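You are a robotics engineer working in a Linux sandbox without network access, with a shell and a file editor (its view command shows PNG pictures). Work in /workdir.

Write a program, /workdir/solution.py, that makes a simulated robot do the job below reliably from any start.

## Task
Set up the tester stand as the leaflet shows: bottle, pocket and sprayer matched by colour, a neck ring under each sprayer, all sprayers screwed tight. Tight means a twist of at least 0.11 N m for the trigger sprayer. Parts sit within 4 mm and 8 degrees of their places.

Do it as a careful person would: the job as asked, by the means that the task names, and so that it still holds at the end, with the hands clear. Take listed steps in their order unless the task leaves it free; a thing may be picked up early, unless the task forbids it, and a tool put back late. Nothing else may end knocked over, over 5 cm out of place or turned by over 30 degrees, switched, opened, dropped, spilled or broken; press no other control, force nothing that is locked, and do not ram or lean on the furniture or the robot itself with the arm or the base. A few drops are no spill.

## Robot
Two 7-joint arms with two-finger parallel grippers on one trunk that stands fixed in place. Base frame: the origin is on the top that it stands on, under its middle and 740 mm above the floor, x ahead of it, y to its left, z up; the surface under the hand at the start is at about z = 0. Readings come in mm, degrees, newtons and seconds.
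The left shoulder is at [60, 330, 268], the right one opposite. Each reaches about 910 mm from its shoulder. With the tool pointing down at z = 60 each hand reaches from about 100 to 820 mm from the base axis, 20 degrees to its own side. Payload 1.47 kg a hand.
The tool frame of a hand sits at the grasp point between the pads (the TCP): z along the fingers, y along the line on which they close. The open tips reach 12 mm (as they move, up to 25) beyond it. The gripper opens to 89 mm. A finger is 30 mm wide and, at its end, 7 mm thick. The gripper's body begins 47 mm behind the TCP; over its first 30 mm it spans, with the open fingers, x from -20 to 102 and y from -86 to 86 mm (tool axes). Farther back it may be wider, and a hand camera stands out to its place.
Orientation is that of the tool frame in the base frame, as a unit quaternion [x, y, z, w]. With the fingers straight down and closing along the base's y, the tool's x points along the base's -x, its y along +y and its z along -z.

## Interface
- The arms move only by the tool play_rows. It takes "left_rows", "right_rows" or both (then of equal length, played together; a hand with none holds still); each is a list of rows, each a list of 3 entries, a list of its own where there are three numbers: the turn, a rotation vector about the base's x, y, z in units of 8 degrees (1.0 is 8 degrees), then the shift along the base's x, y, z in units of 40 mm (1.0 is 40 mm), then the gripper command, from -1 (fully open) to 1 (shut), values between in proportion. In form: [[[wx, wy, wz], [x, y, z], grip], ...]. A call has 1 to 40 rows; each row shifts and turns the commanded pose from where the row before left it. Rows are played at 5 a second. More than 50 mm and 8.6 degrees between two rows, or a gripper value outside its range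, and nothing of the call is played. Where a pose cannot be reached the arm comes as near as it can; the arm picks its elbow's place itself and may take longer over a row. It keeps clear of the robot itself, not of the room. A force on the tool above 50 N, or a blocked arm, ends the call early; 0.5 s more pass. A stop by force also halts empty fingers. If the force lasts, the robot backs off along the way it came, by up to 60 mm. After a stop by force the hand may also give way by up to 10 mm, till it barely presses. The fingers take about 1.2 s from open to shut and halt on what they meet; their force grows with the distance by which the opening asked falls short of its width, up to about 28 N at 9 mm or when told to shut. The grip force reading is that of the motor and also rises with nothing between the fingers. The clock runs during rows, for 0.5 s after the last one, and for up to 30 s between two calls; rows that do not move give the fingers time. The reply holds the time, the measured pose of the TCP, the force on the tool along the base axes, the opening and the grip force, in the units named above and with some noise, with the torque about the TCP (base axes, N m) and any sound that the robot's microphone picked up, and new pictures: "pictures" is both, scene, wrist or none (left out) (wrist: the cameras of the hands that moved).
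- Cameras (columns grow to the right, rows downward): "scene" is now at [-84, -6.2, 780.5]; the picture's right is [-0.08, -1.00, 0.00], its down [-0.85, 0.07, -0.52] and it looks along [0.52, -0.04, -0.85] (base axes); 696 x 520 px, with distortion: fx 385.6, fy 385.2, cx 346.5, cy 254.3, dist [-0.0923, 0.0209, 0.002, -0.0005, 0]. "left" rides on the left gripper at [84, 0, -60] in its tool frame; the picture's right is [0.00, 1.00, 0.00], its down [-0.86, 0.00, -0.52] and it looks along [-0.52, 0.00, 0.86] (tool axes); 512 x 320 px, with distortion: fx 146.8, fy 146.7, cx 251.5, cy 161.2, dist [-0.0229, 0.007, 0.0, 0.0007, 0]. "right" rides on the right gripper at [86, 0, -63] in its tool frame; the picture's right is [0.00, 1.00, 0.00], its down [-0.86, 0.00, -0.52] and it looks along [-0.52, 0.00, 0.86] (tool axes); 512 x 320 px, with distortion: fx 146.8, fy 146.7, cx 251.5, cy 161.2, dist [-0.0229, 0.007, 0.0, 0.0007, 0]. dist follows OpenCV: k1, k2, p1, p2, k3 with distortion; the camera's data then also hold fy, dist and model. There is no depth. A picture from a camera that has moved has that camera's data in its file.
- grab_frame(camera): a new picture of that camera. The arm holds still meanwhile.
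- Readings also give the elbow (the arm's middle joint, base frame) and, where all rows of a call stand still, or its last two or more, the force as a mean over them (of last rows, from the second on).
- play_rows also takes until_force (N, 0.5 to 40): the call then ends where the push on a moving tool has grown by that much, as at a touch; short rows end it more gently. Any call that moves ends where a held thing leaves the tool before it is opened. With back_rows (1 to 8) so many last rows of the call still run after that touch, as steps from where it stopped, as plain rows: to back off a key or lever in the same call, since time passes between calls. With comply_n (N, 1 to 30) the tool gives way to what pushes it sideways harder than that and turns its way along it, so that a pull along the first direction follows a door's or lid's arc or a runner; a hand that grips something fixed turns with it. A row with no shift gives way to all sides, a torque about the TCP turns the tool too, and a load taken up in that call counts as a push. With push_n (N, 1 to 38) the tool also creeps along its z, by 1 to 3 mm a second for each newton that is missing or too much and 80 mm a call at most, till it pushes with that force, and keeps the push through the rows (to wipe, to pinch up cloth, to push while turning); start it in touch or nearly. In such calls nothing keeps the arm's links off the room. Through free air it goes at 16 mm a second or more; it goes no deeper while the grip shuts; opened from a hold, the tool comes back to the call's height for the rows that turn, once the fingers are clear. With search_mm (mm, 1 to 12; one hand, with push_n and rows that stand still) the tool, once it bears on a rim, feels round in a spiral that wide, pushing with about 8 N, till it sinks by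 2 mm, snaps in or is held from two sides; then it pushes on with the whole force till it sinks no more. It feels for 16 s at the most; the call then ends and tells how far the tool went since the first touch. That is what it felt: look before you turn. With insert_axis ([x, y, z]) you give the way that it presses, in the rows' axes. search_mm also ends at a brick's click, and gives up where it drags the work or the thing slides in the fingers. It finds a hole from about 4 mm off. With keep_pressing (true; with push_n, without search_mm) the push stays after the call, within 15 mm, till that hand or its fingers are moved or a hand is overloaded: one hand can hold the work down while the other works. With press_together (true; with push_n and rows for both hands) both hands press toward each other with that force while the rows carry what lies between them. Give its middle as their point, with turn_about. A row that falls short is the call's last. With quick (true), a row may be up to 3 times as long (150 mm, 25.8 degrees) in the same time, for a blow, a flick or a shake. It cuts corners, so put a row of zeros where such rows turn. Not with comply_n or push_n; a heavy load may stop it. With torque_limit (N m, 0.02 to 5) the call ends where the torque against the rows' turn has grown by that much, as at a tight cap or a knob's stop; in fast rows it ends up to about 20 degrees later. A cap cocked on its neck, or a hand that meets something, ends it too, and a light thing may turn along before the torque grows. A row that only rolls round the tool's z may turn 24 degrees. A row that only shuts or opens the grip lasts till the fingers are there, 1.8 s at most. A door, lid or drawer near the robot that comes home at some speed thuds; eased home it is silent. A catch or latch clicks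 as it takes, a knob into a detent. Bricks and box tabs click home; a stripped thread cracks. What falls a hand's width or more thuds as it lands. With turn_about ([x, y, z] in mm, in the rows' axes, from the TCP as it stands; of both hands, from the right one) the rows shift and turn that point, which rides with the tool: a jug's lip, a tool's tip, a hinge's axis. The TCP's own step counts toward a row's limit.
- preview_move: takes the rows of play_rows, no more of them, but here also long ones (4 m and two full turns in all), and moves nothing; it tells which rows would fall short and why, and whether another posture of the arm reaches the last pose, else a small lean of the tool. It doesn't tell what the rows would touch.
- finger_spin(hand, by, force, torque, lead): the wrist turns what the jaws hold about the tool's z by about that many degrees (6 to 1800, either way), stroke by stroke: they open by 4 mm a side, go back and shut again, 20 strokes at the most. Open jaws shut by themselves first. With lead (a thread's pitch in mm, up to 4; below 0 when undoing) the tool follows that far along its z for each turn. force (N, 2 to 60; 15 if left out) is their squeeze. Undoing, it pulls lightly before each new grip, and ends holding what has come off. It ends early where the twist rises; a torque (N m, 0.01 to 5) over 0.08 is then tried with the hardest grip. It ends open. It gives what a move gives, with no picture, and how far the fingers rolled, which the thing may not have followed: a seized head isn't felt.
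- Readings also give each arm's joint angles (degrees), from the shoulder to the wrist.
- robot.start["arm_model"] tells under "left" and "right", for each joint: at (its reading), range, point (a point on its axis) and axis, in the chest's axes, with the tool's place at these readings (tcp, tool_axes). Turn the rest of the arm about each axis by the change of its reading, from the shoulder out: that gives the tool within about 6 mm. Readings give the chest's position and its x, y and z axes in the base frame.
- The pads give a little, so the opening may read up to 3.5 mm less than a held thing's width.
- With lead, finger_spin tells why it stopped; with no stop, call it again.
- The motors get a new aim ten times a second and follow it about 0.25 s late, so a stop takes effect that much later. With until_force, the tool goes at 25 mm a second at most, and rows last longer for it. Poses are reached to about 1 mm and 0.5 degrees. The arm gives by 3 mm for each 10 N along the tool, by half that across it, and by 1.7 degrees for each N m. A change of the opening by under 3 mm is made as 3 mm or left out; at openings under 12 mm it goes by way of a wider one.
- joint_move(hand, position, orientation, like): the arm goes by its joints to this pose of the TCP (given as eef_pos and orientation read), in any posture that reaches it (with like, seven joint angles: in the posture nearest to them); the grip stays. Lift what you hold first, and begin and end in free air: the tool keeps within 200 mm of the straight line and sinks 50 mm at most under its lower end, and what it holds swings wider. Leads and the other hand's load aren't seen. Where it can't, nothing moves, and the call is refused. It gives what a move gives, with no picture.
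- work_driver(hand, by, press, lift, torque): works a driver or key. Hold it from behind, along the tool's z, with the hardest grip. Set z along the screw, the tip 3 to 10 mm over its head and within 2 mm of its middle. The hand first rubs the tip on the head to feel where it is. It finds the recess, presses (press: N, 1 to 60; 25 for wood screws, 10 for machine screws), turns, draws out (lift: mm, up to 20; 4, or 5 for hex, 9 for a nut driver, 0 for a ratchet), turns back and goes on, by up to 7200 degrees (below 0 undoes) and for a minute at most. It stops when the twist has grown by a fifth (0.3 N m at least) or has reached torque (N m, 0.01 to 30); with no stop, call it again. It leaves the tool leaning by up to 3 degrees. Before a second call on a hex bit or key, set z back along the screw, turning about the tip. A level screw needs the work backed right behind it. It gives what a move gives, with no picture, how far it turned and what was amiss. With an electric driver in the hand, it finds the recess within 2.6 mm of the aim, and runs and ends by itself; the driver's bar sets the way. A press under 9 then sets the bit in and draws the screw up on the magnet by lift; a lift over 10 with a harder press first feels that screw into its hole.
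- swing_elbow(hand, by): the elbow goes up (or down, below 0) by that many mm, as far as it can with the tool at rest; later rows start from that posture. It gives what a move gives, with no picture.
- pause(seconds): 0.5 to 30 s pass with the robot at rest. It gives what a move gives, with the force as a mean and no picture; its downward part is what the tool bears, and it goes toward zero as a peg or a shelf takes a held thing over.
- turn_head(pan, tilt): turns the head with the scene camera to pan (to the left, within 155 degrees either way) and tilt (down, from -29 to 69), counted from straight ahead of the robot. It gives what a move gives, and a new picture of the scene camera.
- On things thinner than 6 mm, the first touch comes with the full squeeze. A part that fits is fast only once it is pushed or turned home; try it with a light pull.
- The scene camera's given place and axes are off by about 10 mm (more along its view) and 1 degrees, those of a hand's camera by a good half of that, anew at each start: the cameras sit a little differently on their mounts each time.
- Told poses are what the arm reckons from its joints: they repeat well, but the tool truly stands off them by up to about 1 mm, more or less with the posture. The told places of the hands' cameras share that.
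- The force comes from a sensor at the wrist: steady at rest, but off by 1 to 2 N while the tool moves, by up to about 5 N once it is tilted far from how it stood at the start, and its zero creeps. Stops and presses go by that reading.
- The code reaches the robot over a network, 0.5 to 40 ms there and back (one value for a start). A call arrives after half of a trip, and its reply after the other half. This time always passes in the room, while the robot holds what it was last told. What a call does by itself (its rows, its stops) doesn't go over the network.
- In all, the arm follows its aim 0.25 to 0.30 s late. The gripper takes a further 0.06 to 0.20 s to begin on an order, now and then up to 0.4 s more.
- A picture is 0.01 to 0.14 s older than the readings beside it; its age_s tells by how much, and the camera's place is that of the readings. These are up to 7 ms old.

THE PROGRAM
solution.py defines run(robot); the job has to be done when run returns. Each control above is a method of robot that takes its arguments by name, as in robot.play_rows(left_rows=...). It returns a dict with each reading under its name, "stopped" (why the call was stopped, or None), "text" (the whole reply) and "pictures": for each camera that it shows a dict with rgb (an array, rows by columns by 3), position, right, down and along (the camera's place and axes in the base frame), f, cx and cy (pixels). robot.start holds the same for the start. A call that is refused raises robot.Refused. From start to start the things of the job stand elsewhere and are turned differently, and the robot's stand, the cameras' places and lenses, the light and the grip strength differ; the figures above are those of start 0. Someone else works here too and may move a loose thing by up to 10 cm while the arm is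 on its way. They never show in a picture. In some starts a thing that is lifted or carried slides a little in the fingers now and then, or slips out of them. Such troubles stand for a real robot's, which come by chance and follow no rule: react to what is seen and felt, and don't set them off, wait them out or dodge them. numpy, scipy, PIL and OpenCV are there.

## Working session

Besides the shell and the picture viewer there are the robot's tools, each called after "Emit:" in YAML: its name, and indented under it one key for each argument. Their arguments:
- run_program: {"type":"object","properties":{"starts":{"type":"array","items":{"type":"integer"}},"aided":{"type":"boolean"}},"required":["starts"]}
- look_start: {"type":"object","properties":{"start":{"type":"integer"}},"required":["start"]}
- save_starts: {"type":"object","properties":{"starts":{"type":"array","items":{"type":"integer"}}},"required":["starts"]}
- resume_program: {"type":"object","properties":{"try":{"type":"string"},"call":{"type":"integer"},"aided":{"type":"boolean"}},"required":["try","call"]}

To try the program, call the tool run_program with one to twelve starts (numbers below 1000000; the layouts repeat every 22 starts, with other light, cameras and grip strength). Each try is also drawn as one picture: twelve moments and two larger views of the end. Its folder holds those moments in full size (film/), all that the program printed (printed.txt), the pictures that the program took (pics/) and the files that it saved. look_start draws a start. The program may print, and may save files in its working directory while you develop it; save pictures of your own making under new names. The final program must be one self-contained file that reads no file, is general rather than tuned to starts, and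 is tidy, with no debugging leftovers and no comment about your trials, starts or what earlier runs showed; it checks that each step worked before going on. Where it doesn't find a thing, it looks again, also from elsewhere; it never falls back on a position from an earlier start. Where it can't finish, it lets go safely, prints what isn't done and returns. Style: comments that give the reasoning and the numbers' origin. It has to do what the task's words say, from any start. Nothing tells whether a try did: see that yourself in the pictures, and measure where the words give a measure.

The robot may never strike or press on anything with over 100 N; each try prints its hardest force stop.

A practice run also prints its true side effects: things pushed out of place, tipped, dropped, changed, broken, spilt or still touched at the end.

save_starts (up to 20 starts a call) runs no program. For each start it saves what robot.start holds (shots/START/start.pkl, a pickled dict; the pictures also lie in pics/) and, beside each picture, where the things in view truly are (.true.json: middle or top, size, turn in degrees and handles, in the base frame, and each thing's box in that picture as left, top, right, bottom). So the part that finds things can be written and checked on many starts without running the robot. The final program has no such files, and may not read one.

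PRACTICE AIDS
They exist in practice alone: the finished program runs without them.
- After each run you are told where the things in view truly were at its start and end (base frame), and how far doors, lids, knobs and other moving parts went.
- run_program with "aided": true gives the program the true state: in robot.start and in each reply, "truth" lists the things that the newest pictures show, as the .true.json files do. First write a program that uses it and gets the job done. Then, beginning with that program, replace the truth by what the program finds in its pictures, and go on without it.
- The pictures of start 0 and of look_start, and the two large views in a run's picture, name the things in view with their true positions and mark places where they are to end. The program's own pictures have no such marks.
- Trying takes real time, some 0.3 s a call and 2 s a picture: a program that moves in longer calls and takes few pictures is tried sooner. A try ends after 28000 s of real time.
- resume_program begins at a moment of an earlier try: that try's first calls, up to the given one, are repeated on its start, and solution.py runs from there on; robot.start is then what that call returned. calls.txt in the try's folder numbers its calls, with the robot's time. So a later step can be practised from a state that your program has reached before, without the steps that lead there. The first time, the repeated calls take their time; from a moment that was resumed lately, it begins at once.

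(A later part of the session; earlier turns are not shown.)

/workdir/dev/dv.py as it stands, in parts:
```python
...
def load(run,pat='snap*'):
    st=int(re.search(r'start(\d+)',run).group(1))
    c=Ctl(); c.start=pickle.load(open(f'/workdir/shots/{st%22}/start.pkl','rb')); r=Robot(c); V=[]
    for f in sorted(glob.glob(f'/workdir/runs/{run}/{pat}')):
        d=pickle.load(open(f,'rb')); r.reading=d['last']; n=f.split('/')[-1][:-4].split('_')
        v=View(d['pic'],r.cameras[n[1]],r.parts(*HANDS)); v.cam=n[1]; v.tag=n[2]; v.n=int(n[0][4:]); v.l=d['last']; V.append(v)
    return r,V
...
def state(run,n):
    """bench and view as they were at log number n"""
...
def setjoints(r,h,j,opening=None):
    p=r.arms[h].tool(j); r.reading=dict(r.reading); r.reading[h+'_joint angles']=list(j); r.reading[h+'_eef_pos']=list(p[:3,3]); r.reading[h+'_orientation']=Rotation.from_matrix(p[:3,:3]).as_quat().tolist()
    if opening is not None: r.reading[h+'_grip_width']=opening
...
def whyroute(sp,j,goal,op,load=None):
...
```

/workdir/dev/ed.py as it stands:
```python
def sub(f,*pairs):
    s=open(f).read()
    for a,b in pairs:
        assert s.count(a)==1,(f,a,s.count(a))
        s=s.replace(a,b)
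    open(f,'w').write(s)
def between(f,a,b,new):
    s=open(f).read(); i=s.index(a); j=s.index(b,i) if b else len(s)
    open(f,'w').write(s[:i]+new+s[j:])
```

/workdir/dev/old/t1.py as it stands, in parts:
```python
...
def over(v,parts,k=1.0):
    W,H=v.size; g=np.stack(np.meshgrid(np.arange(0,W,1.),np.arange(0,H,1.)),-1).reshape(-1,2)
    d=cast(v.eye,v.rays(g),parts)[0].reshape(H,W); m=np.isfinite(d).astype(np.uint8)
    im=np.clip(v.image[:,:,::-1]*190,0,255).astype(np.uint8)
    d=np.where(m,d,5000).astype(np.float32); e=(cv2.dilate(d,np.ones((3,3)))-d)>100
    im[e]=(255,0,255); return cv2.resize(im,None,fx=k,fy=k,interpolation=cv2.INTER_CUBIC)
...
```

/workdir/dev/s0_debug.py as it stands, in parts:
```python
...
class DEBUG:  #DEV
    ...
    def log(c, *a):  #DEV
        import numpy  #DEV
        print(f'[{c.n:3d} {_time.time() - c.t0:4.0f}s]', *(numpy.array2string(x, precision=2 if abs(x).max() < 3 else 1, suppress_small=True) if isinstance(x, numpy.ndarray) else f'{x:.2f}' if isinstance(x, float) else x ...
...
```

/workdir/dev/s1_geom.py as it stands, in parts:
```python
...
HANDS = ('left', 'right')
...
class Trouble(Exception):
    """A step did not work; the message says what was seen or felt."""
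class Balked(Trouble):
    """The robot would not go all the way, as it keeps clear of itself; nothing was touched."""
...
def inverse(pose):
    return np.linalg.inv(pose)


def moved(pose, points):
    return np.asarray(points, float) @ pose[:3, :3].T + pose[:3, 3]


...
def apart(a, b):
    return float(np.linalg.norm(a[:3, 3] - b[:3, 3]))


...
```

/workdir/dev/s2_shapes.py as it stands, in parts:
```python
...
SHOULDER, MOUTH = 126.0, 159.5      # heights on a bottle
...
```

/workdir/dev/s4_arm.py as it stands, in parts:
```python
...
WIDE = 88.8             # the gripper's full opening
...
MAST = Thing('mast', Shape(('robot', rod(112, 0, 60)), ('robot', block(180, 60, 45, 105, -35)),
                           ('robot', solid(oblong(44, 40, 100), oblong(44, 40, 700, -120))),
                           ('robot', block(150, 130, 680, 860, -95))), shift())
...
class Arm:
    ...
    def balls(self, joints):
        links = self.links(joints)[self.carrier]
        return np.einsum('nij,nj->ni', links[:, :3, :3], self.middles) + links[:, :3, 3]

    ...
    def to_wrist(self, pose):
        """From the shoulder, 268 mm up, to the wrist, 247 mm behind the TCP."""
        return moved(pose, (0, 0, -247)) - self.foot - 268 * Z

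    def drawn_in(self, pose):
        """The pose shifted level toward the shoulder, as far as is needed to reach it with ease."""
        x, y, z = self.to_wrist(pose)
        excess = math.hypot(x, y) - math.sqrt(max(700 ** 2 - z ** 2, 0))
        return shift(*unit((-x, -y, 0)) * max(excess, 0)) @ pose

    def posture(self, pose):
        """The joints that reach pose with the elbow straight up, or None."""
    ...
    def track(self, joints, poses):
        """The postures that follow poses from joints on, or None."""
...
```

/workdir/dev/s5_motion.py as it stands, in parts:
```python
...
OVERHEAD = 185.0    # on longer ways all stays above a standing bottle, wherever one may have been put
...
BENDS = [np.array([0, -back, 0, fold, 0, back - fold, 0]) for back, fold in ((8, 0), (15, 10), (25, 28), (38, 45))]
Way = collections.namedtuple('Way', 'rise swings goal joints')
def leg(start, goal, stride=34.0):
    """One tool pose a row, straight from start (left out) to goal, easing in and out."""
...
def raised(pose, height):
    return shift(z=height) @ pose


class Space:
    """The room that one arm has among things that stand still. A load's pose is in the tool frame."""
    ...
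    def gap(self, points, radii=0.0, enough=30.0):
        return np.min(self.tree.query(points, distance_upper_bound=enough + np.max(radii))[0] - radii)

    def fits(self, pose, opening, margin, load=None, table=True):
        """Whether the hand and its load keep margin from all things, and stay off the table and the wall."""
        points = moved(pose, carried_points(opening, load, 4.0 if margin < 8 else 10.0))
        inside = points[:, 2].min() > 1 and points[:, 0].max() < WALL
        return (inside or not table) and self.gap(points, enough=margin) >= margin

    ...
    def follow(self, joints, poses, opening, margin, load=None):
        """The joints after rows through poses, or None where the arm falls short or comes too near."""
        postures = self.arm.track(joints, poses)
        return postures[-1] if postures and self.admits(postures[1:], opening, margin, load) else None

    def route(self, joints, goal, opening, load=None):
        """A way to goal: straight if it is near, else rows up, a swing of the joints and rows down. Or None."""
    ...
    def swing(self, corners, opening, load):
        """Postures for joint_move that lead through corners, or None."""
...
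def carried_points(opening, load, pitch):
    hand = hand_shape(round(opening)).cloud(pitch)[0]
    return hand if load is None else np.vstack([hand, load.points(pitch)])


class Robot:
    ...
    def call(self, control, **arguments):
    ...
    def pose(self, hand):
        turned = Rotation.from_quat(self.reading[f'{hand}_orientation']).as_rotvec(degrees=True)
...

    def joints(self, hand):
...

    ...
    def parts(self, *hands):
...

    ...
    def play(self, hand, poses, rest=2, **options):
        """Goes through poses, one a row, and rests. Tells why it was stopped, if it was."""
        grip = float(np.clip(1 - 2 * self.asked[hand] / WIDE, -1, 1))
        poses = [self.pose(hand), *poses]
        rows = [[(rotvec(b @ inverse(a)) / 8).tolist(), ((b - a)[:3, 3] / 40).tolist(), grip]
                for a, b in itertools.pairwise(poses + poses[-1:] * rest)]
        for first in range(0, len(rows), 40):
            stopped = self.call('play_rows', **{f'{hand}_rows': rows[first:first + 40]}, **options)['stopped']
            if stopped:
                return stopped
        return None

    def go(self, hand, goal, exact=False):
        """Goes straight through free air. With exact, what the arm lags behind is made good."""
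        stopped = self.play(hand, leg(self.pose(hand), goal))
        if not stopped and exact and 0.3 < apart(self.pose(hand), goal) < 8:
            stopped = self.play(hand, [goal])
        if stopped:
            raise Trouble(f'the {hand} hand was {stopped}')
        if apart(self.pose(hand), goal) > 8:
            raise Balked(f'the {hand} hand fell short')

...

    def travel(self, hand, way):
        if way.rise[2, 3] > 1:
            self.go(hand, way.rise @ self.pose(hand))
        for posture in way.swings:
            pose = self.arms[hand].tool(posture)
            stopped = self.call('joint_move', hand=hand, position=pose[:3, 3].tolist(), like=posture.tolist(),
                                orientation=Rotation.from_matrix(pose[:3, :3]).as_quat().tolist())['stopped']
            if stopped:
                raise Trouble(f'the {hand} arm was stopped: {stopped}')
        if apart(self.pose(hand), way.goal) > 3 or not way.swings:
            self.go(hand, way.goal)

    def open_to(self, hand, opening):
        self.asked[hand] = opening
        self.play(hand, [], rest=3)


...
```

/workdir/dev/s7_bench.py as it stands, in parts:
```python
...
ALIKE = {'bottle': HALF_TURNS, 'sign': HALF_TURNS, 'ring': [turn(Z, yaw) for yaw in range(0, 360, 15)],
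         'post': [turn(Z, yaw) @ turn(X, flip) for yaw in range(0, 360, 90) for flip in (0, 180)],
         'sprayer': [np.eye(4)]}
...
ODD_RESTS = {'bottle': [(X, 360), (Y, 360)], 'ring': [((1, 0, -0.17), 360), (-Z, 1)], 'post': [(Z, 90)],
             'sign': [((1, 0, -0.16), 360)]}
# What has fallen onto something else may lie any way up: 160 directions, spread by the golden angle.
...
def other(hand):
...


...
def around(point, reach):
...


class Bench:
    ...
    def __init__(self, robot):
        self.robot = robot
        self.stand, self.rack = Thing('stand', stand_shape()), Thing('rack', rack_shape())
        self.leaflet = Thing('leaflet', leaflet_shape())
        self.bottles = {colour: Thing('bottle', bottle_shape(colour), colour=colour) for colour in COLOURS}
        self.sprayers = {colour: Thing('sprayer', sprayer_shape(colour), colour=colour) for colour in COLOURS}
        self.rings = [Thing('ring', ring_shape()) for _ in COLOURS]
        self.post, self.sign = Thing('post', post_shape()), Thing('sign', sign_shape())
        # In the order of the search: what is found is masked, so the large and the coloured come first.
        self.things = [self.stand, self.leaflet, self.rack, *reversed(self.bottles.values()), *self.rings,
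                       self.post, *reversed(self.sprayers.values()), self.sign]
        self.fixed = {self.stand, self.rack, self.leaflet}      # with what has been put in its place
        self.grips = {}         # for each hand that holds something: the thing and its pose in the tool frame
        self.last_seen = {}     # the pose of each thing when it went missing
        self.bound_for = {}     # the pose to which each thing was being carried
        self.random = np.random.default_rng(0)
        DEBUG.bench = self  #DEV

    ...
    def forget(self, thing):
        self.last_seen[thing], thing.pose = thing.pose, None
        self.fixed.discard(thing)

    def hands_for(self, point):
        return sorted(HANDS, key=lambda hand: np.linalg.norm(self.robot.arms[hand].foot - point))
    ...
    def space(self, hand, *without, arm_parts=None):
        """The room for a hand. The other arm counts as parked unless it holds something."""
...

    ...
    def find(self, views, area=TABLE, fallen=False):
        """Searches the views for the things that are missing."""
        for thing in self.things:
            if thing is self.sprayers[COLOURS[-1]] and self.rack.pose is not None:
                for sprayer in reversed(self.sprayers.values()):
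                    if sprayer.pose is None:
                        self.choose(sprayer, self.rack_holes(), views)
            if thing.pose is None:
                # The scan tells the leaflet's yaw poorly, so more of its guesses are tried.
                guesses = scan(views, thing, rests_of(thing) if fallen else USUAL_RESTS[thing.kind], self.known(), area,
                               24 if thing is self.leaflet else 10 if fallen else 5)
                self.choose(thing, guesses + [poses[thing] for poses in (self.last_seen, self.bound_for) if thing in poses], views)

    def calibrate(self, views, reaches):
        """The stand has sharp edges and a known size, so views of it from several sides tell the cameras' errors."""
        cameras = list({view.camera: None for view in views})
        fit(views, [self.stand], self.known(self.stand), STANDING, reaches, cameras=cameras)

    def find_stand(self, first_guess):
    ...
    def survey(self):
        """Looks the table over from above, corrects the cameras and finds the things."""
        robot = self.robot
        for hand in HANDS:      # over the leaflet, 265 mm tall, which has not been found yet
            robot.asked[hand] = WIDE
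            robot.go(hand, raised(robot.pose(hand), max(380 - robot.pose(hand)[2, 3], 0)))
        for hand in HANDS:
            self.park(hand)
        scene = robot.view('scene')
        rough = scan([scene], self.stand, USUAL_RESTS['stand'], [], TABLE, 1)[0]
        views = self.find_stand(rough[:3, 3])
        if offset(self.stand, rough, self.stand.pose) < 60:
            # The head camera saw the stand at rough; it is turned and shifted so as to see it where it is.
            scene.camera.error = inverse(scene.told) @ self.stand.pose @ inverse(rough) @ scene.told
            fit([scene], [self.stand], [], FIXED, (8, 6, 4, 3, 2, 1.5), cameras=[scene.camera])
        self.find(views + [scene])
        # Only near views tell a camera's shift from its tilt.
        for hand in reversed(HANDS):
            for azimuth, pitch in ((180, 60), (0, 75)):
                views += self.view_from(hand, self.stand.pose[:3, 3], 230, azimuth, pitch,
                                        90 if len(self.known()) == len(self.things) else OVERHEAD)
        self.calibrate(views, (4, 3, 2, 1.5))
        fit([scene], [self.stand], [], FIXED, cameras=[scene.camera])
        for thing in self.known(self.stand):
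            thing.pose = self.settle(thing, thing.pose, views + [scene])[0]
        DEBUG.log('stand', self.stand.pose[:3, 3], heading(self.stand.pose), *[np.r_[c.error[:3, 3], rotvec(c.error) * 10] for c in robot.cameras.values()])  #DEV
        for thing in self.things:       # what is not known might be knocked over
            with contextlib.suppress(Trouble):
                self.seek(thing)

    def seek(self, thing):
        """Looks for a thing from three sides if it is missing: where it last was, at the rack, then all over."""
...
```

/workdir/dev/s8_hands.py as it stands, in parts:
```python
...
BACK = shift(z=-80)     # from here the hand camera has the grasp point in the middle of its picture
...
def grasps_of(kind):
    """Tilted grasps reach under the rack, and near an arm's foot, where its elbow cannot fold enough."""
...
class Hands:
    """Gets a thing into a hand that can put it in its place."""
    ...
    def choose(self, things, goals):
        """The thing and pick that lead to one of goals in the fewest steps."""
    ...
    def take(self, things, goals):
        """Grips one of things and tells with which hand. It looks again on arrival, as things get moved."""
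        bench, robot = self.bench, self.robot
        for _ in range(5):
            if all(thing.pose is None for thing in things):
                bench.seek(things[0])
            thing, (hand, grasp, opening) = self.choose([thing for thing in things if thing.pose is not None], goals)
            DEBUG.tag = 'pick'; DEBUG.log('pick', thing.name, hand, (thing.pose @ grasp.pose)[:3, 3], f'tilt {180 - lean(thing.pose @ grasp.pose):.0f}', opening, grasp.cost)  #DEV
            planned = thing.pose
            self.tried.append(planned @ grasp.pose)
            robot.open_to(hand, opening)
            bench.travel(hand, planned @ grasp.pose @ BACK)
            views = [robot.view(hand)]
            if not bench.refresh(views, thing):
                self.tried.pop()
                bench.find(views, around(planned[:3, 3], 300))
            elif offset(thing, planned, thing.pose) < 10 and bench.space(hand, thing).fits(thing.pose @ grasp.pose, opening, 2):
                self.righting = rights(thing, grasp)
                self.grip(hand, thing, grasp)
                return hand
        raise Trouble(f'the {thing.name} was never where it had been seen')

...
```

View /workdir/v/a.png

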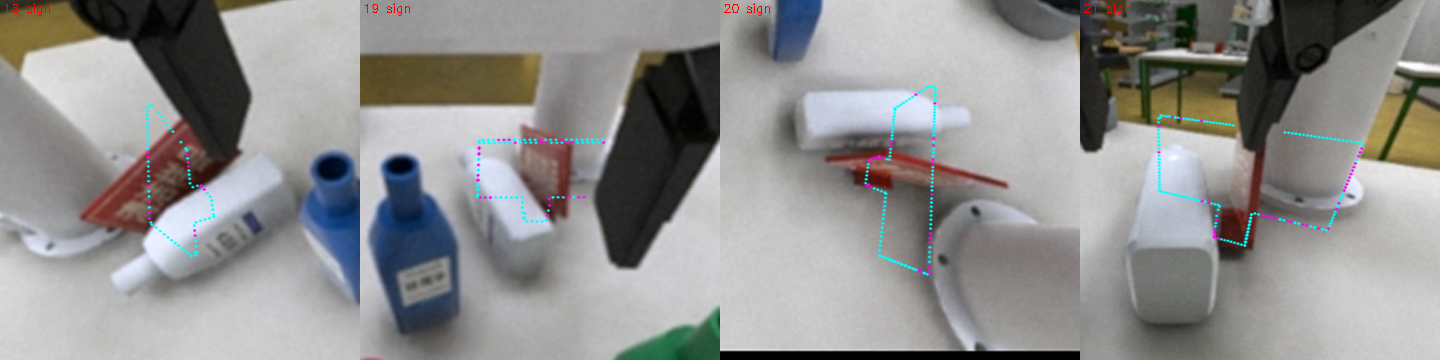

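```bash
cd /workdir/dev; export OMP_NUM_THREADS=1; python - <<'E'
from ed import *
sub('s7_bench.py',("""'sign': [((1, 0, -0.16), 360)]}""","""'sign': [((0, 0.475, 1), 360), ((1, 0, -0.16), 360)]}"""),
('''        self.bound_for = {} ''','''        self.given_up = set()   # the things that were sought in vain
        self.bound_for = {} '''),
('''        self.fixed.discard(thing)
''','''        self.fixed.discard(thing)
        self.given_up.discard(thing)
'''),
('''        for thing in self.things:       # what is not known might be knocked over
            with contextlib.suppress(Trouble):
                self.seek(thing)
''','''        self.seek_all()
'''),
('''        if thing.pose is None:
            raise Trouble(f'the {thing.name} was not found')
''','''        if thing.pose is None:
            self.given_up.add(thing)
            raise Trouble(f'the {thing.name} was not found')

    def seek_all(self):
        """Looks once for each thing that is missing, as what is not known might be knocked over."""
        for thing in self.things:
            if thing not in self.given_up:
                with contextlib.suppress(Trouble):
                    self.seek(thing)
'''))
sub('s8_hands.py',('''                bench.seek(things[0])
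''','''                bench.seek(things[0])
            bench.seek_all()
'''))
E
python - <<'E'
from dv import *
r,b,v=state('021_start3',20); _,V=load('021_start3','snap01[789]*')
for x in V: x.camera=r.cameras['left']
b.forget(b.sign); b.forget(b.bottles['white']); b.find(V,around(np.array([250,230,0]),350),True); print(open('log.txt').read()[-420:])
r,b,v=state('021_start4',56); 
H=Hands(b); g=grasps_of('post'); print({h:(t.name) for h,(t,_) in b.grips.items()}, r.pose('left')[:3,3])
r2,b2,_=state('021_start4',58); grip=b2.grips['left'][1]; goal=r2.pose('left')
tool=b.post.pose@inverse(grip); j=r.arms['left'].track(r.joints('left'),leg(r.pose('left'),tool))[-1]
setjoints(r,'left',j,16); b.grips={'left':(b.post,grip)}; print(j,tool[:3,3])
whyroute(b.space('left'),j,goal,16,b.load('left'))
E
rm -f log.txt
```

```text
Traceback (most recent call last):
ValueError: not enough values to unpack (expected 2, got 0)

During handling of the above exception, another exception occurred:

Traceback (most recent call last):
  File "<stdin>", line 4, in <module>
  File "/workdir/dev/s7_bench.py", line 188, in find
    self.choose(thing, guesses + [poses[thing] for poses in (self.last_seen, self.bound_for) if thing in poses], views)
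    ~~~~~~~~~~~^^^^^^^^^^^^^^^^^^^^^^^^^^^^^^^^^^^^^^^^^^^^^^^^^^^^^^^^^^^^^^^^^^^^^^^^^^^^^^^^^^^^^^^^^^^^^^^^^^^^^^^^
  File "/workdir/dev/s7_bench.py", line 171, in choose
    results = [self.settle(thing, guess, views, *reaches) for guess in guesses]
               ~~~~~~~~~~~^^^^^^^^^^^^^^^^^^^^^^^^^^^^^^^
  File "/workdir/dev/s7_bench.py", line 163, in settle
    views = sorted(views, key=lambda view: -len(view.outline(guess, others)[0]))[:6]
            ~~~~~~^^^^^^^^^^^^^^^^^^^^^^^^^^^^^^^^^^^^^^^^^^^^^^^^^^^^^^^^^^^^^^
  File "/workdir/dev/s7_bench.py", line 163, in <lambda>
    views = sorted(views, key=lambda view: -len(view.outline(guess, others)[0]))[:6]
                                                ~~~~~~~~~~~~^^^^^^^^^^^^^^^
  File "/workdir/dev/s3_view.py", line 107, in outline
    front = ((moved(inverse(thing.pose), eye) - shape.centres) * shape.normals).sum(1) > 0
                    ~~~~~~~^^^^^^^^^^^^
  File "/workdir/dev/s1_geom.py", line 47, in inverse
    return np.linalg.inv(pose)
           ~~~~~~~~~~~~~^^^^^^
numpy.linalg.LinAlgError: 0-dimensional array given. Array must be at least two-dimensional
```

```bash
cd /workdir/dev; export OMP_NUM_THREADS=1; python - <<'E'
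from dv import *
r,b,v=state('021_start3',20); _,V=load('021_start3','snap01[789]*')
for x in V: x.camera=r.cameras['left']
b.forget(b.sign); b.find(V,around(np.array([250,230,0]),350),True); print(open('log.txt').read()[-200:])
r,b,v=state('021_start4',56); 
H=Hands(b); g=grasps_of('post'); print({h:(t.name) for h,(t,_) in b.grips.items()}, r.pose('left')[:3,3])
r2,b2,_=state('021_start4',58); grip=b2.grips['left'][1]; goal=r2.pose('left')
tool=b.post.pose@inverse(grip); j=r.arms['left'].track(r.joints('left'),leg(r.pose('left'),tool))[-1]
setjoints(r,'left',j,16); b.grips={'left':(b.post,grip)}; print(j,tool[:3,3])
whyroute(b.space('left'),j,goal,16,b.load('left'))
E
rm -f log.txt
```

```text
0.73 0.49 0.34 0.48 0.35 0.34 0.36 0.42 0.46 0.49] off [-0.8 -0.6  0.4]
[  0    6s] find sign [170.  280.1  44.7] lean 25 [0.76 0.43 0.19 0.22 0.15 0.21 0.3  0.09 0.14 0.15 0.07] off [ 0.   0.1 -1.3]

{'right': 'post'} [281.4 246.3 267.8]
[-25.7 -29.2   8.  160.8  57.9  99.9 160.8] [265.7 171.6 241.6]
goal [400.8 249.3 297.4] [ 13.1 -25.3   0.  129.9   0.3  75.2  13.3] True
 h 426 [ 13.1 -21.6   0.  105.7   0.3  95.8  13.4] True True
   up track fails
 h 466 [ 13.1 -18.7   0.   96.2   0.3 102.3  13.4] True True
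   up track fails
 h 506 [ 13.1 -14.6   0.   85.    0.3 109.4  13.4] True True
   up track fails
 h 546 [ 13.1  -9.1   0.   71.6   0.3 117.3  13.5] True True
   up track fails
 h 596 [ 13.1   3.    0.   45.5   0.4 131.3  13.6] True True
   up track fails
```

```bash
cd /workdir/dev; export OMP_NUM_THREADS=1; python - <<'E'
from ed import *
between('s5_motion.py','''        points = carried_points(opening, load, 10.0)
        hang =''','    def swing(','''
        def above(pose, height):
            return pose if pose[2, 3] >= height else arm.drawn_in(raised(pose, height - pose[2, 3]))

        @functools.cache
        def way_up(height):
            first = above(start, height)
            clear = self.fits(first, opening, 15, load)
            high = self.follow(joints, leg(start, first), opening, 1, load) if clear else None
            return high is not None and (first @ inverse(start), high)

        @functools.cache
        def way_down(height):
            last = above(goal, height)
            over = arm.posture(last) if self.fits(last, opening, 15, load) else None
            after = None if over is None else self.follow(over, leg(last, goal), opening, 3, load)
            return after is not None and (over, after)

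        # Both ends are raised alike if they can be; each has to be so high that all of it is overhead.
        least = [OVERHEAD - (carried_points(opening, load, 10.0) @ pose[2, :3]).min() for pose in (start, goal)]
        ends = []
        for height in max(least) + np.array([0, 30, 60, 90, 125, 170]):
            down = way_down(height) or way_down(least[1])
            up = down and (way_up(height) or way_up(least[0]))
            if up and not (ends and up is ends[-1][0] and down is ends[-1][1]):
                ends.append((up, down))
                if swings := self.swing([up[1], down[0]], opening, load):
                    return Way(up[0], swings, goal, down[1])
        for bend, ((rise, high), (over, after)) in itertools.product(BENDS, ends[::2]):
            if swings := self.swing([high, high + bend, over + bend, over], opening, load):
                return Way(rise, swings, goal, after)
        return None

''')
E
python - <<'E'
from dv import *
r,b,v=state('021_start4',56); 
r2,b2,_=state('021_start4',58); grip=b2.grips['left'][1]; goal=r2.pose('left')
tool=b.post.pose@inverse(grip); j=r.arms['left'].track(r.joints('left'),leg(r.pose('left'),tool))[-1]
setjoints(r,'left',j,16); b.grips={'left':(b.post,grip)}
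w=b.route('left',goal,b.space('left')); print(w and (w.rise[:3,3],np.array(w.swings)))
def near(r,b,h,way,op,load=None):
    arm=r.arms[h]; o=other(h); oa=r.arms[o]
    q=arm.track(r.joints(h),leg(r.pose(h),way.rise@r.pose(h)))[-1]
    M=Space(arm,[MAST]); O=Space(arm,oa.parts(oa.parked,oa.tool(oa.parked),WIDE))
    for s in way.swings:
        out=[]
        for sp in (M,O):
            P=np.linspace(q,s,12); d=np.array([sp.tree.query(arm.balls(p))[0]-arm.radii for p in P]); k=np.unravel_index(d.argmin(),d.shape)
            hd=[sp.gap(moved(arm.tool(p),carried_points(op,load,10.)),enough=500) for p in P]
            out.append('arm %.0f ball %d k %d z %.0f hand %.0f k %d'%(d.min(),k[1],k[0],arm.balls(P[k[0]])[k[1],2],min(hd),np.argmin(hd)))
        print(s,arm.tool(s)[:3,3],out); q=s
r,b,v=state('021_start5',43); H=Hands(b); print(v.cam)
for h in HANDS: setjoints(r,h,r.arms[h].parked,61)
ring=min([x for x in b.rings],key=lambda x:np.linalg.norm(x.pose[:2,3]-(93,-234))); bot=b.bottles['red']
th,p=H.choose([ring],[raised(bot.pose,SHOULDER)@a for a in ALIKE['ring']]); g=ring.pose@p.grasp.pose@BACK; print(p.hand,g[:3,3])
near(r,b,'left',b.route('left',g,b.space('left')),61)
r,b,v=state('021_start5',45); print('worked',r.joints('left'),r.pose('left')[:3,3])
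E
grep -n -B3 -A1 -i refus ../runs/021_start5/calls.txt | head -20
```

```text
(array([ 0. ,  0. , 30.9]), array([[-16.1, -27.1,   5.1, 136.4,  43.5, 107.7, 127.6],
       [ -6.4, -20.8,   3.4, 114.2,  29.1, 111.3,  89.6],
       [  3.4, -14.5,   1.7,  91.9,  14.7, 114.9,  51.5],
       [ 13.1,  -8.3,   0. ,  69.6,   0.3, 118.4,  13.5]]))
right
left [ 112.9 -195.1  101.8]
[-40.   -9.1   0.  104.8   8.   79.5  29.5] [425.5 594.9 370.7] ['arm 209 ball 0 k 0 z 0 hand inf k 0', 'arm 472 ball 15 k 11 z 565 hand inf k 0']
[  0.1  -6.1   0.  112.7  15.9  64.1  59. ] [548.4 277.4 317.4] ['arm 198 ball 6 k 11 z 268 hand inf k 0', 'arm 455 ball 15 k 11 z 564 hand inf k 0']
[ 40.1  -3.2   0.  120.5  23.9  48.6  88.5] [418.4 -43.7 264.4] ['arm 186 ball 15 k 11 z 562 hand 346 k 11', 'arm 325 ball 24 k 11 z 488 hand 317 k 11']
[ 80.2  -0.2   0.  128.3  31.9  33.2 118. ] [ 112.7 -195.1  209.9] ['arm 83 ball 23 k 11 z 461 hand 126 k 11', 'arm 77 ball 28 k 11 z 347 hand 42 k 11']
worked [ 64.3  13.   18.8 131.8  43.   17.7 104.5] [ 113.8 -195.   101.7]
```

```bash
cd /workdir/dev; export OMP_NUM_THREADS=1; python - <<'E'
from ed import *
between('s5_motion.py','    def travel(self, hand, way):','    def open_to(','''    def swing(self, hand, posture):
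        arm, start = self.arms[hand], self.joints(hand)
        pose, change = arm.tool(posture), np.abs(posture - start)
        try:
            stopped = self.call('joint_move', hand=hand, position=pose[:3, 3].tolist(), like=posture.tolist(),
                                orientation=Rotation.from_matrix(pose[:3, :3]).as_quat().tolist())['stopped']
        except Balked:      # it wants more room from the other arm than rows do, so they take the same way
            DEBUG.log('  balked, by rows', hand, pose[:3, 3])  #DEV
            count = 2 + int(max(change.sum() / 8, change[:4].sum() / 2.5))      # within a row's limits
            stopped = self.play(hand, [arm.tool(joints) for joints in np.linspace(start, posture, count)[1:]])
        self.confirm(hand, pose, stopped, 15)

    def travel(self, hand, way):
        if way.rise[2, 3] > 1:
            self.go(hand, way.rise @ self.pose(hand))
        for posture in way.swings:
            self.swing(hand, posture)
        if apart(self.pose(hand), way.goal) > 3 or not way.swings:
            self.go(hand, way.goal)

''')
sub('s5_motion.py',('''        if stopped:
            raise Trouble(f'the {hand} hand was {stopped}')
        if apart(self.pose(hand), goal) > 8:
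            raise Balked(f'the {hand} hand fell short')
''','''        self.confirm(hand, goal, stopped, 8)
'''),('''    def go(self, hand''','''    def confirm(self, hand, goal, stopped, within):
        if stopped:
            raise Trouble(f'the {hand} hand was {stopped}')
        if apart(self.pose(hand), goal) > within:
            DEBUG.log('  short', hand, goal[:3, 3], self.pose(hand)[:3, 3], self.joints(hand), self.reading['text'].split('\\n')[0][:150])  #DEV
            raise Balked(f'the {hand} hand fell short')

    def go(self, hand'''))
E
python - <<'E'
from dv import *
for n in (35,36):
    r,b,v=state('021_start4',n); arm=r.arms['right']; q=r.joints('right'); print(n,v.cam,r.pose('right')[:3,3],r.pose('right')[:3,2],q,np.linalg.norm(arm.to_wrist(r.pose('right'))))
    oa=r.arms['left']
    for sp in (Space(arm,[MAST]),Space(arm,oa.parts(r.joints('left'),r.pose('left'),WIDE))):
        d=sp.tree.query(arm.balls(q))[0]-arm.radii; print('%.0f ball %d'%(d.min(),d.argmin()))
E
grep -E '^\[ 35' ../runs/021_start4/log.txt | cut -c1-120
```

```text
35 right [338.  307.9 208.8] [ 0.3 -0.  -1. ] [  68.9   46.1    4.4   55.3  -18.6   74.9 -103.9] 696.8419642316103
87 ball 15
54 ball 24
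36 scene [324.7 308.4 208.7] [ 0.3  0.  -1. ] [  70.6   44.1    2.7   58.5  -17.2   73.3 -103.1] 691.8802373902741
83 ball 15
45 ball 24
[ 35  504s]   held ring [ 0.11 -0.12  0.02] [ 0.03 -0.01 -0.01] 0.67 1 off [ 0.7 -0.2 -0.3] off [ 0.6 -0.3 -0.3]
[ 35  504s]   line up red bottle [-0.4  -0.67  0.  ] 0.73 miss 0.86 off [ 0.1 -0.4 -0.2]
[ 35  516s]   lowered [ 0.68  0.63 -0.65] [-0.2  0.1  1.4]
[ 35  521s] TROUBLE a ring on the red bottle - the right hand fell short t 401.30
```

```bash
cd /workdir/dev; wc -l s*.py; cat build.py; cat s5_motion.py
```

```text
    41 s0_debug.py
   243 s1_geom.py
    64 s2_shapes.py
   232 s3_view.py
   136 s4_arm.py
   247 s5_motion.py
   106 s6_search.py
   304 s7_bench.py
   378 s8_hands.py
   314 s9_job.py
    18 show.py
  2083 total
# usage: build.py [final | resume RUN N] -> ../solution.py   (N: log number, i.e. snap N-1)
import sys,re,os,glob,pickle,base64,numpy as np
os.chdir(os.path.dirname(os.path.abspath(__file__)))
a=sys.argv[1:]; final=a[:1]==['final']; out=[]
for m in sorted(f for f in os.listdir('.') if re.match(r's\d\w?_.*\.py',f)):
    L=[l for l in open(m).read().split('\n') if not (l.endswith('#DEV') and (final or re.match(r'from s\d',l)))]
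    t='\n'.join(L).strip('\n')
    if t: out.append(t)
text='\n\n\n'.join(out)+'\n'
if a[:1]==['resume']:
    run,n=a[1],int(a[2]); d=pickle.load(open(glob.glob(f'../runs/{run}/snap{n-1:03d}*')[0],'rb')); s=d['state']; s['n']=n
    if 'start' not in s:
        st=pickle.load(open(f"../shots/{int(run.split('start')[1])%22}/start.pkl",'rb')); s['start']={k:st[k] for k in('arm_model','chest position')}
        s['asked']={h:d['last'][h+'_grip_width']-12*(h in s['grips']) for h in('left','right')}; s['rest']=np.eye(4); s['grasp']=(np.eye(4),d['last']['right_grip_width'],0,True)
    def plain(x): return x.tolist() if isinstance(x,(np.ndarray,np.generic)) else {k:plain(v) for k,v in x.items()} if isinstance(x,dict) else [plain(v) for v in x] if isinstance(x,(list,tuple)) else x
    text+=f"\nDEBUG.saved = {base64.b64encode(pickle.dumps(plain(s)))!r}\n"
    calls=[l.split() for l in open(f'../runs/{run}/calls.txt')]
    print('resume at call',[c[0] for c in calls if c[-1]=='grab_frame' and abs(float(c[1])-d['last']['time'])<0.11])
open('../solution.py','w').write(text); print(text.count('\n'),'lines')
from s3_view import *  #DEV
from s4_arm import *  #DEV

# ---------------------------------------------------------------- planning and making moves

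WALL = 740.0        # nothing of the robot goes farther ahead: the wall stands behind the table
OVERHEAD = 185.0    # on longer ways all stays above a standing bottle, wherever one may have been put
SWING_STEP = np.array([3, 3, 3, 3, 6, 6, 12])     # degrees of each joint that move the hand some 25 mm
# Detours: the shoulder leans back and the elbow folds, which draws the hand in; the wrist keeps its tilt.
BENDS = [np.array([0, -back, 0, fold, 0, back - fold, 0]) for back, fold in ((8, 0), (15, 10), (25, 28), (38, 45))]
Way = collections.namedtuple('Way', 'rise swings goal joints')


def leg(start, goal, stride=34.0):
    """One tool pose a row, straight from start (left out) to goal, easing in and out."""
    way, swing = (goal - start)[:3, 3], rotvec(inverse(start) @ goal)
    # A row may turn 8.6 degrees and go 50 mm.
    count = math.ceil(max(np.linalg.norm(way) / stride, np.linalg.norm(swing) / 7.5)) + 2
    speed = np.minimum(np.minimum(np.arange(count) + 1, count - np.arange(count)), 3)
    return [shift(*way * part) @ start @ turn(swing, part) for part in np.cumsum(speed) / speed.sum()]


def raised(pose, height):
    return shift(z=height) @ pose


class Space:
    """The room that one arm has among things that stand still. A load's pose is in the tool frame."""

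    def __init__(self, arm, things):
        self.arm, self.tree = arm, cKDTree(np.vstack([thing.points() for thing in things]))

    def gap(self, points, radii=0.0, enough=30.0):
        return np.min(self.tree.query(points, distance_upper_bound=enough + np.max(radii))[0] - radii)

    def fits(self, pose, opening, margin, load=None, table=True):
        """Whether the hand and its load keep margin from all things, and stay off the table and the wall."""
        points = moved(pose, carried_points(opening, load, 4.0 if margin < 8 else 10.0))
        inside = points[:, 2].min() > 1 and points[:, 0].max() < WALL
        return (inside or not table) and self.gap(points, enough=margin) >= margin

    def crowding(self, poses, opening, margin, load=None):
        """A measure of how far, and with how much of them, the hand and its load come within margin of things."""
        points = np.vstack([moved(pose, carried_points(opening, load, 4.0)) for pose in poses])
        return np.sum(np.maximum(margin - self.tree.query(points, distance_upper_bound=margin)[0], 0) ** 2)

    def admits(self, postures, opening, margin, load=None):
        """Whether the whole arm is clear of all things and of itself in these postures."""
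        arm, column, lower = self.arm, slice(len(COLUMN)), slice(-len(LOWER_ARM), None)
        for posture in postures[::-1]:
            balls, radii, pose = arm.balls(posture), arm.radii, arm.tool(posture)
            hand = moved(pose, carried_points(opening, load, 10.0))
            near = np.vstack([np.c_[hand, np.full(len(hand), 3.0)], np.c_[balls[lower], radii[lower]]])
            to_column = cdist(near[:, :3], balls[column]) - near[:, 3:] - radii[column]
            if (to_column.min() < 0 or np.min(balls[lower, 2] - radii[lower]) < 10
                    or np.max(balls[:, 0] + radii) > WALL + 40
                    or self.gap(balls[column.stop:], radii[column.stop:]) < 10
                    or not self.fits(pose, opening, margin, load)):
                return False
        return True

    def follow(self, joints, poses, opening, margin, load=None):
        """The joints after rows through poses, or None where the arm falls short or comes too near."""
        postures = self.arm.track(joints, poses)
        return postures[-1] if postures and self.admits(postures[1:], opening, margin, load) else None

    def route(self, joints, goal, opening, load=None):
        """A way to goal: straight if it is near, else rows up, a swing of the joints and rows down. Or None."""
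        arm, start = self.arm, self.arm.tool(joints)
        if apart(start, goal) < 130 and angle_between(start, goal) < 40:
            after = self.follow(joints, leg(start, goal), opening, 3, load)
            if after is not None:
                return Way(np.eye(4), [], goal, after)
        if arm.posture(goal) is None or not self.fits(goal, opening, 3, load):
            return None

        def above(pose, height):
            return pose if pose[2, 3] >= height else arm.drawn_in(raised(pose, height - pose[2, 3]))

        @functools.cache
        def way_up(height):
            first = above(start, height)
            clear = self.fits(first, opening, 15, load)
            high = self.follow(joints, leg(start, first), opening, 1, load) if clear else None
            return high is not None and (first @ inverse(start), high)

        @functools.cache
        def way_down(height):
            last = above(goal, height)
            over = arm.posture(last) if self.fits(last, opening, 15, load) else None
            after = None if over is None else self.follow(over, leg(last, goal), opening, 3, load)
            return after is not None and (over, after)

        # Both ends are raised alike if they can be; each has to be so high that all of it is overhead.
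        least = [OVERHEAD - (carried_points(opening, load, 10.0) @ pose[2, :3]).min() for pose in (start, goal)]
        ends = []
        for height in max(least) + np.array([0, 30, 60, 90, 125, 170]):
            down = way_down(height) or way_down(least[1])
            up = down and (way_up(height) or way_up(least[0]))
            if up and not (ends and up is ends[-1][0] and down is ends[-1][1]):
                ends.append((up, down))
                if swings := self.swing([up[1], down[0]], opening, load):
                    return Way(up[0], swings, goal, down[1])
        for bend, ((rise, high), (over, after)) in itertools.product(BENDS, ends[::2]):
            if swings := self.swing([high, high + bend, over + bend, over], opening, load):
                return Way(rise, swings, goal, after)
        return None

    def swing(self, corners, opening, load):
        """Postures for joint_move that lead through corners, or None."""
        swings = []
        for one, two in itertools.pairwise(corners):
            between = np.linspace(one, two, 2 + int(np.abs((two - one) / SWING_STEP).max()))
            if self.arm.slack(two) < 0 or not self.admits(between, opening, 15, load):
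                return None
            swings += self.pieces(one, two)
        return swings

    def pieces(self, one, two):
        """Halves a swing till joint_move has no cause to leave the way that was checked.

        That control evens out the tool's tilt between the ends, which can dip a long load by a hand's width.
        """
        ups = np.array([self.arm.tool(posture)[2, :3] for posture in np.linspace(one, two, 5)])
        uneven = np.linalg.norm(ups - unit(np.linspace(ups[0], ups[-1], 5)), axis=1).max()
        if uneven < math.radians(4) and np.abs(two - one)[:6].max() < 80:
            return [two]
        return self.pieces(one, (one + two) / 2) + self.pieces((one + two) / 2, two)


def carried_points(opening, load, pitch):
    hand = hand_shape(round(opening)).cloud(pitch)[0]
    return hand if load is None else np.vstack([hand, load.points(pitch)])


class Robot:
    """The robot's controls, in poses and millimetres."""

    def __init__(self, controls):
        self.controls, self.reading = controls, controls.start
        self.arms = {hand: Arm(hand, controls.start) for hand in HANDS}
        self.cameras = {name: Camera() for name in ('scene', *HANDS)}
        self.asked = {hand: self.opening(hand) for hand in HANDS}

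    def call(self, control, **arguments):
        try:
            reply = getattr(self.controls, control)(**arguments)
        except self.controls.Refused as refusal:
            raise Balked(f'{control} was refused: {refusal}') from None
        if 'left_eef_pos' in reply:
            self.reading = reply
        DEBUG.truth = reply.get('truth', DEBUG.truth)  #DEV
        return reply

    def pose(self, hand):
        turned = Rotation.from_quat(self.reading[f'{hand}_orientation']).as_rotvec(degrees=True)
        return shift(*self.reading[f'{hand}_eef_pos']) @ turn(turned)

    def joints(self, hand):
        return np.array(self.reading[f'{hand}_joint angles'])

    def opening(self, hand):
        return self.reading[f'{hand}_grip_width']

    def holds(self, hand):
        """Whether something keeps the fingers from the opening asked."""
        return self.opening(hand) > self.asked[hand] + 1.5

    def force(self, hand):
        return np.array(self.reading[f'{hand}_ft_force'])

    def torque(self, hand):
        return np.array(self.reading[f'{hand}_torque'])

    def wrench(self, hand):
        """Force and torque on the tool at rest."""
        readings = [self.call('pause', seconds=0.5) for _ in range(4)]
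        return np.mean([[reading[f'{hand}_mean force'], reading[f'{hand}_torque']] for reading in readings], 0)

    def parts(self, *hands):
        return [MAST] + [part for hand in hands
                         for part in self.arms[hand].parts(self.joints(hand), self.pose(hand), self.opening(hand))]

    def view(self, camera):
        picture = self.call('grab_frame', camera=camera)['pictures'][camera]
        DEBUG.snap(camera, picture, self.reading, self); DEBUG.last = camera, picture  #DEV
        return View(picture, self.cameras[camera], self.parts(*HANDS))

    def play(self, hand, poses, rest=2, **options):
        """Goes through poses, one a row, and rests. Tells why it was stopped, if it was."""
        grip = float(np.clip(1 - 2 * self.asked[hand] / WIDE, -1, 1))
        poses = [self.pose(hand), *poses]
        rows = [[(rotvec(b @ inverse(a)) / 8).tolist(), ((b - a)[:3, 3] / 40).tolist(), grip]
                for a, b in itertools.pairwise(poses + poses[-1:] * rest)]
        for first in range(0, len(rows), 40):
            stopped = self.call('play_rows', **{f'{hand}_rows': rows[first:first + 40]}, **options)['stopped']
            if stopped:
                return stopped
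        return None

    def confirm(self, hand, goal, stopped, within):
        if stopped:
            raise Trouble(f'the {hand} hand was {stopped}')
        if apart(self.pose(hand), goal) > within:
            DEBUG.log('  short', hand, goal[:3, 3], self.pose(hand)[:3, 3], self.joints(hand), self.reading['text'].split('\n')[0][:150])  #DEV
            raise Balked(f'the {hand} hand fell short')

    def go(self, hand, goal, exact=False):
        """Goes straight through free air. With exact, what the arm lags behind is made good."""
        stopped = self.play(hand, leg(self.pose(hand), goal))
        if not stopped and exact and 0.3 < apart(self.pose(hand), goal) < 8:
            stopped = self.play(hand, [goal])
        self.confirm(hand, goal, stopped, 8)

    def touch(self, hand, goal, force):
        """Goes straight and slowly toward goal, till the push has grown by force; tells whether it stopped."""
        return bool(self.play(hand, leg(self.pose(hand), goal, 5), rest=1, until_force=force))

    def swing(self, hand, posture):
        arm, start = self.arms[hand], self.joints(hand)
        pose, change = arm.tool(posture), np.abs(posture - start)
        try:
            stopped = self.call('joint_move', hand=hand, position=pose[:3, 3].tolist(), like=posture.tolist(),
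                                orientation=Rotation.from_matrix(pose[:3, :3]).as_quat().tolist())['stopped']
        except Balked:      # it wants more room from the other arm than rows do, so they take the same way
            DEBUG.log('  balked, by rows', hand, pose[:3, 3])  #DEV
            count = 2 + int(max(change.sum() / 8, change[:4].sum() / 2.5))      # within a row's limits
            stopped = self.play(hand, [arm.tool(joints) for joints in np.linspace(start, posture, count)[1:]])
        self.confirm(hand, pose, stopped, 15)

    def travel(self, hand, way):
        if way.rise[2, 3] > 1:
            self.go(hand, way.rise @ self.pose(hand))
        for posture in way.swings:
            self.swing(hand, posture)
        if apart(self.pose(hand), way.goal) > 3 or not way.swings:
            self.go(hand, way.goal)

    def open_to(self, hand, opening):
        self.asked[hand] = opening
        self.play(hand, [], rest=3)


def viewpoint(target, distance, azimuth, pitch):
    """The tool pose whose camera looks at target along azimuth, pitch degrees below the level."""
    tool = turn(Z, azimuth) @ turn(Y, pitch - math.degrees(math.asin(SIGHT[2]))) @ DOWN
    return at(target - tool[:3, :3] @ (LENS + distance * SIGHT), tool)
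```

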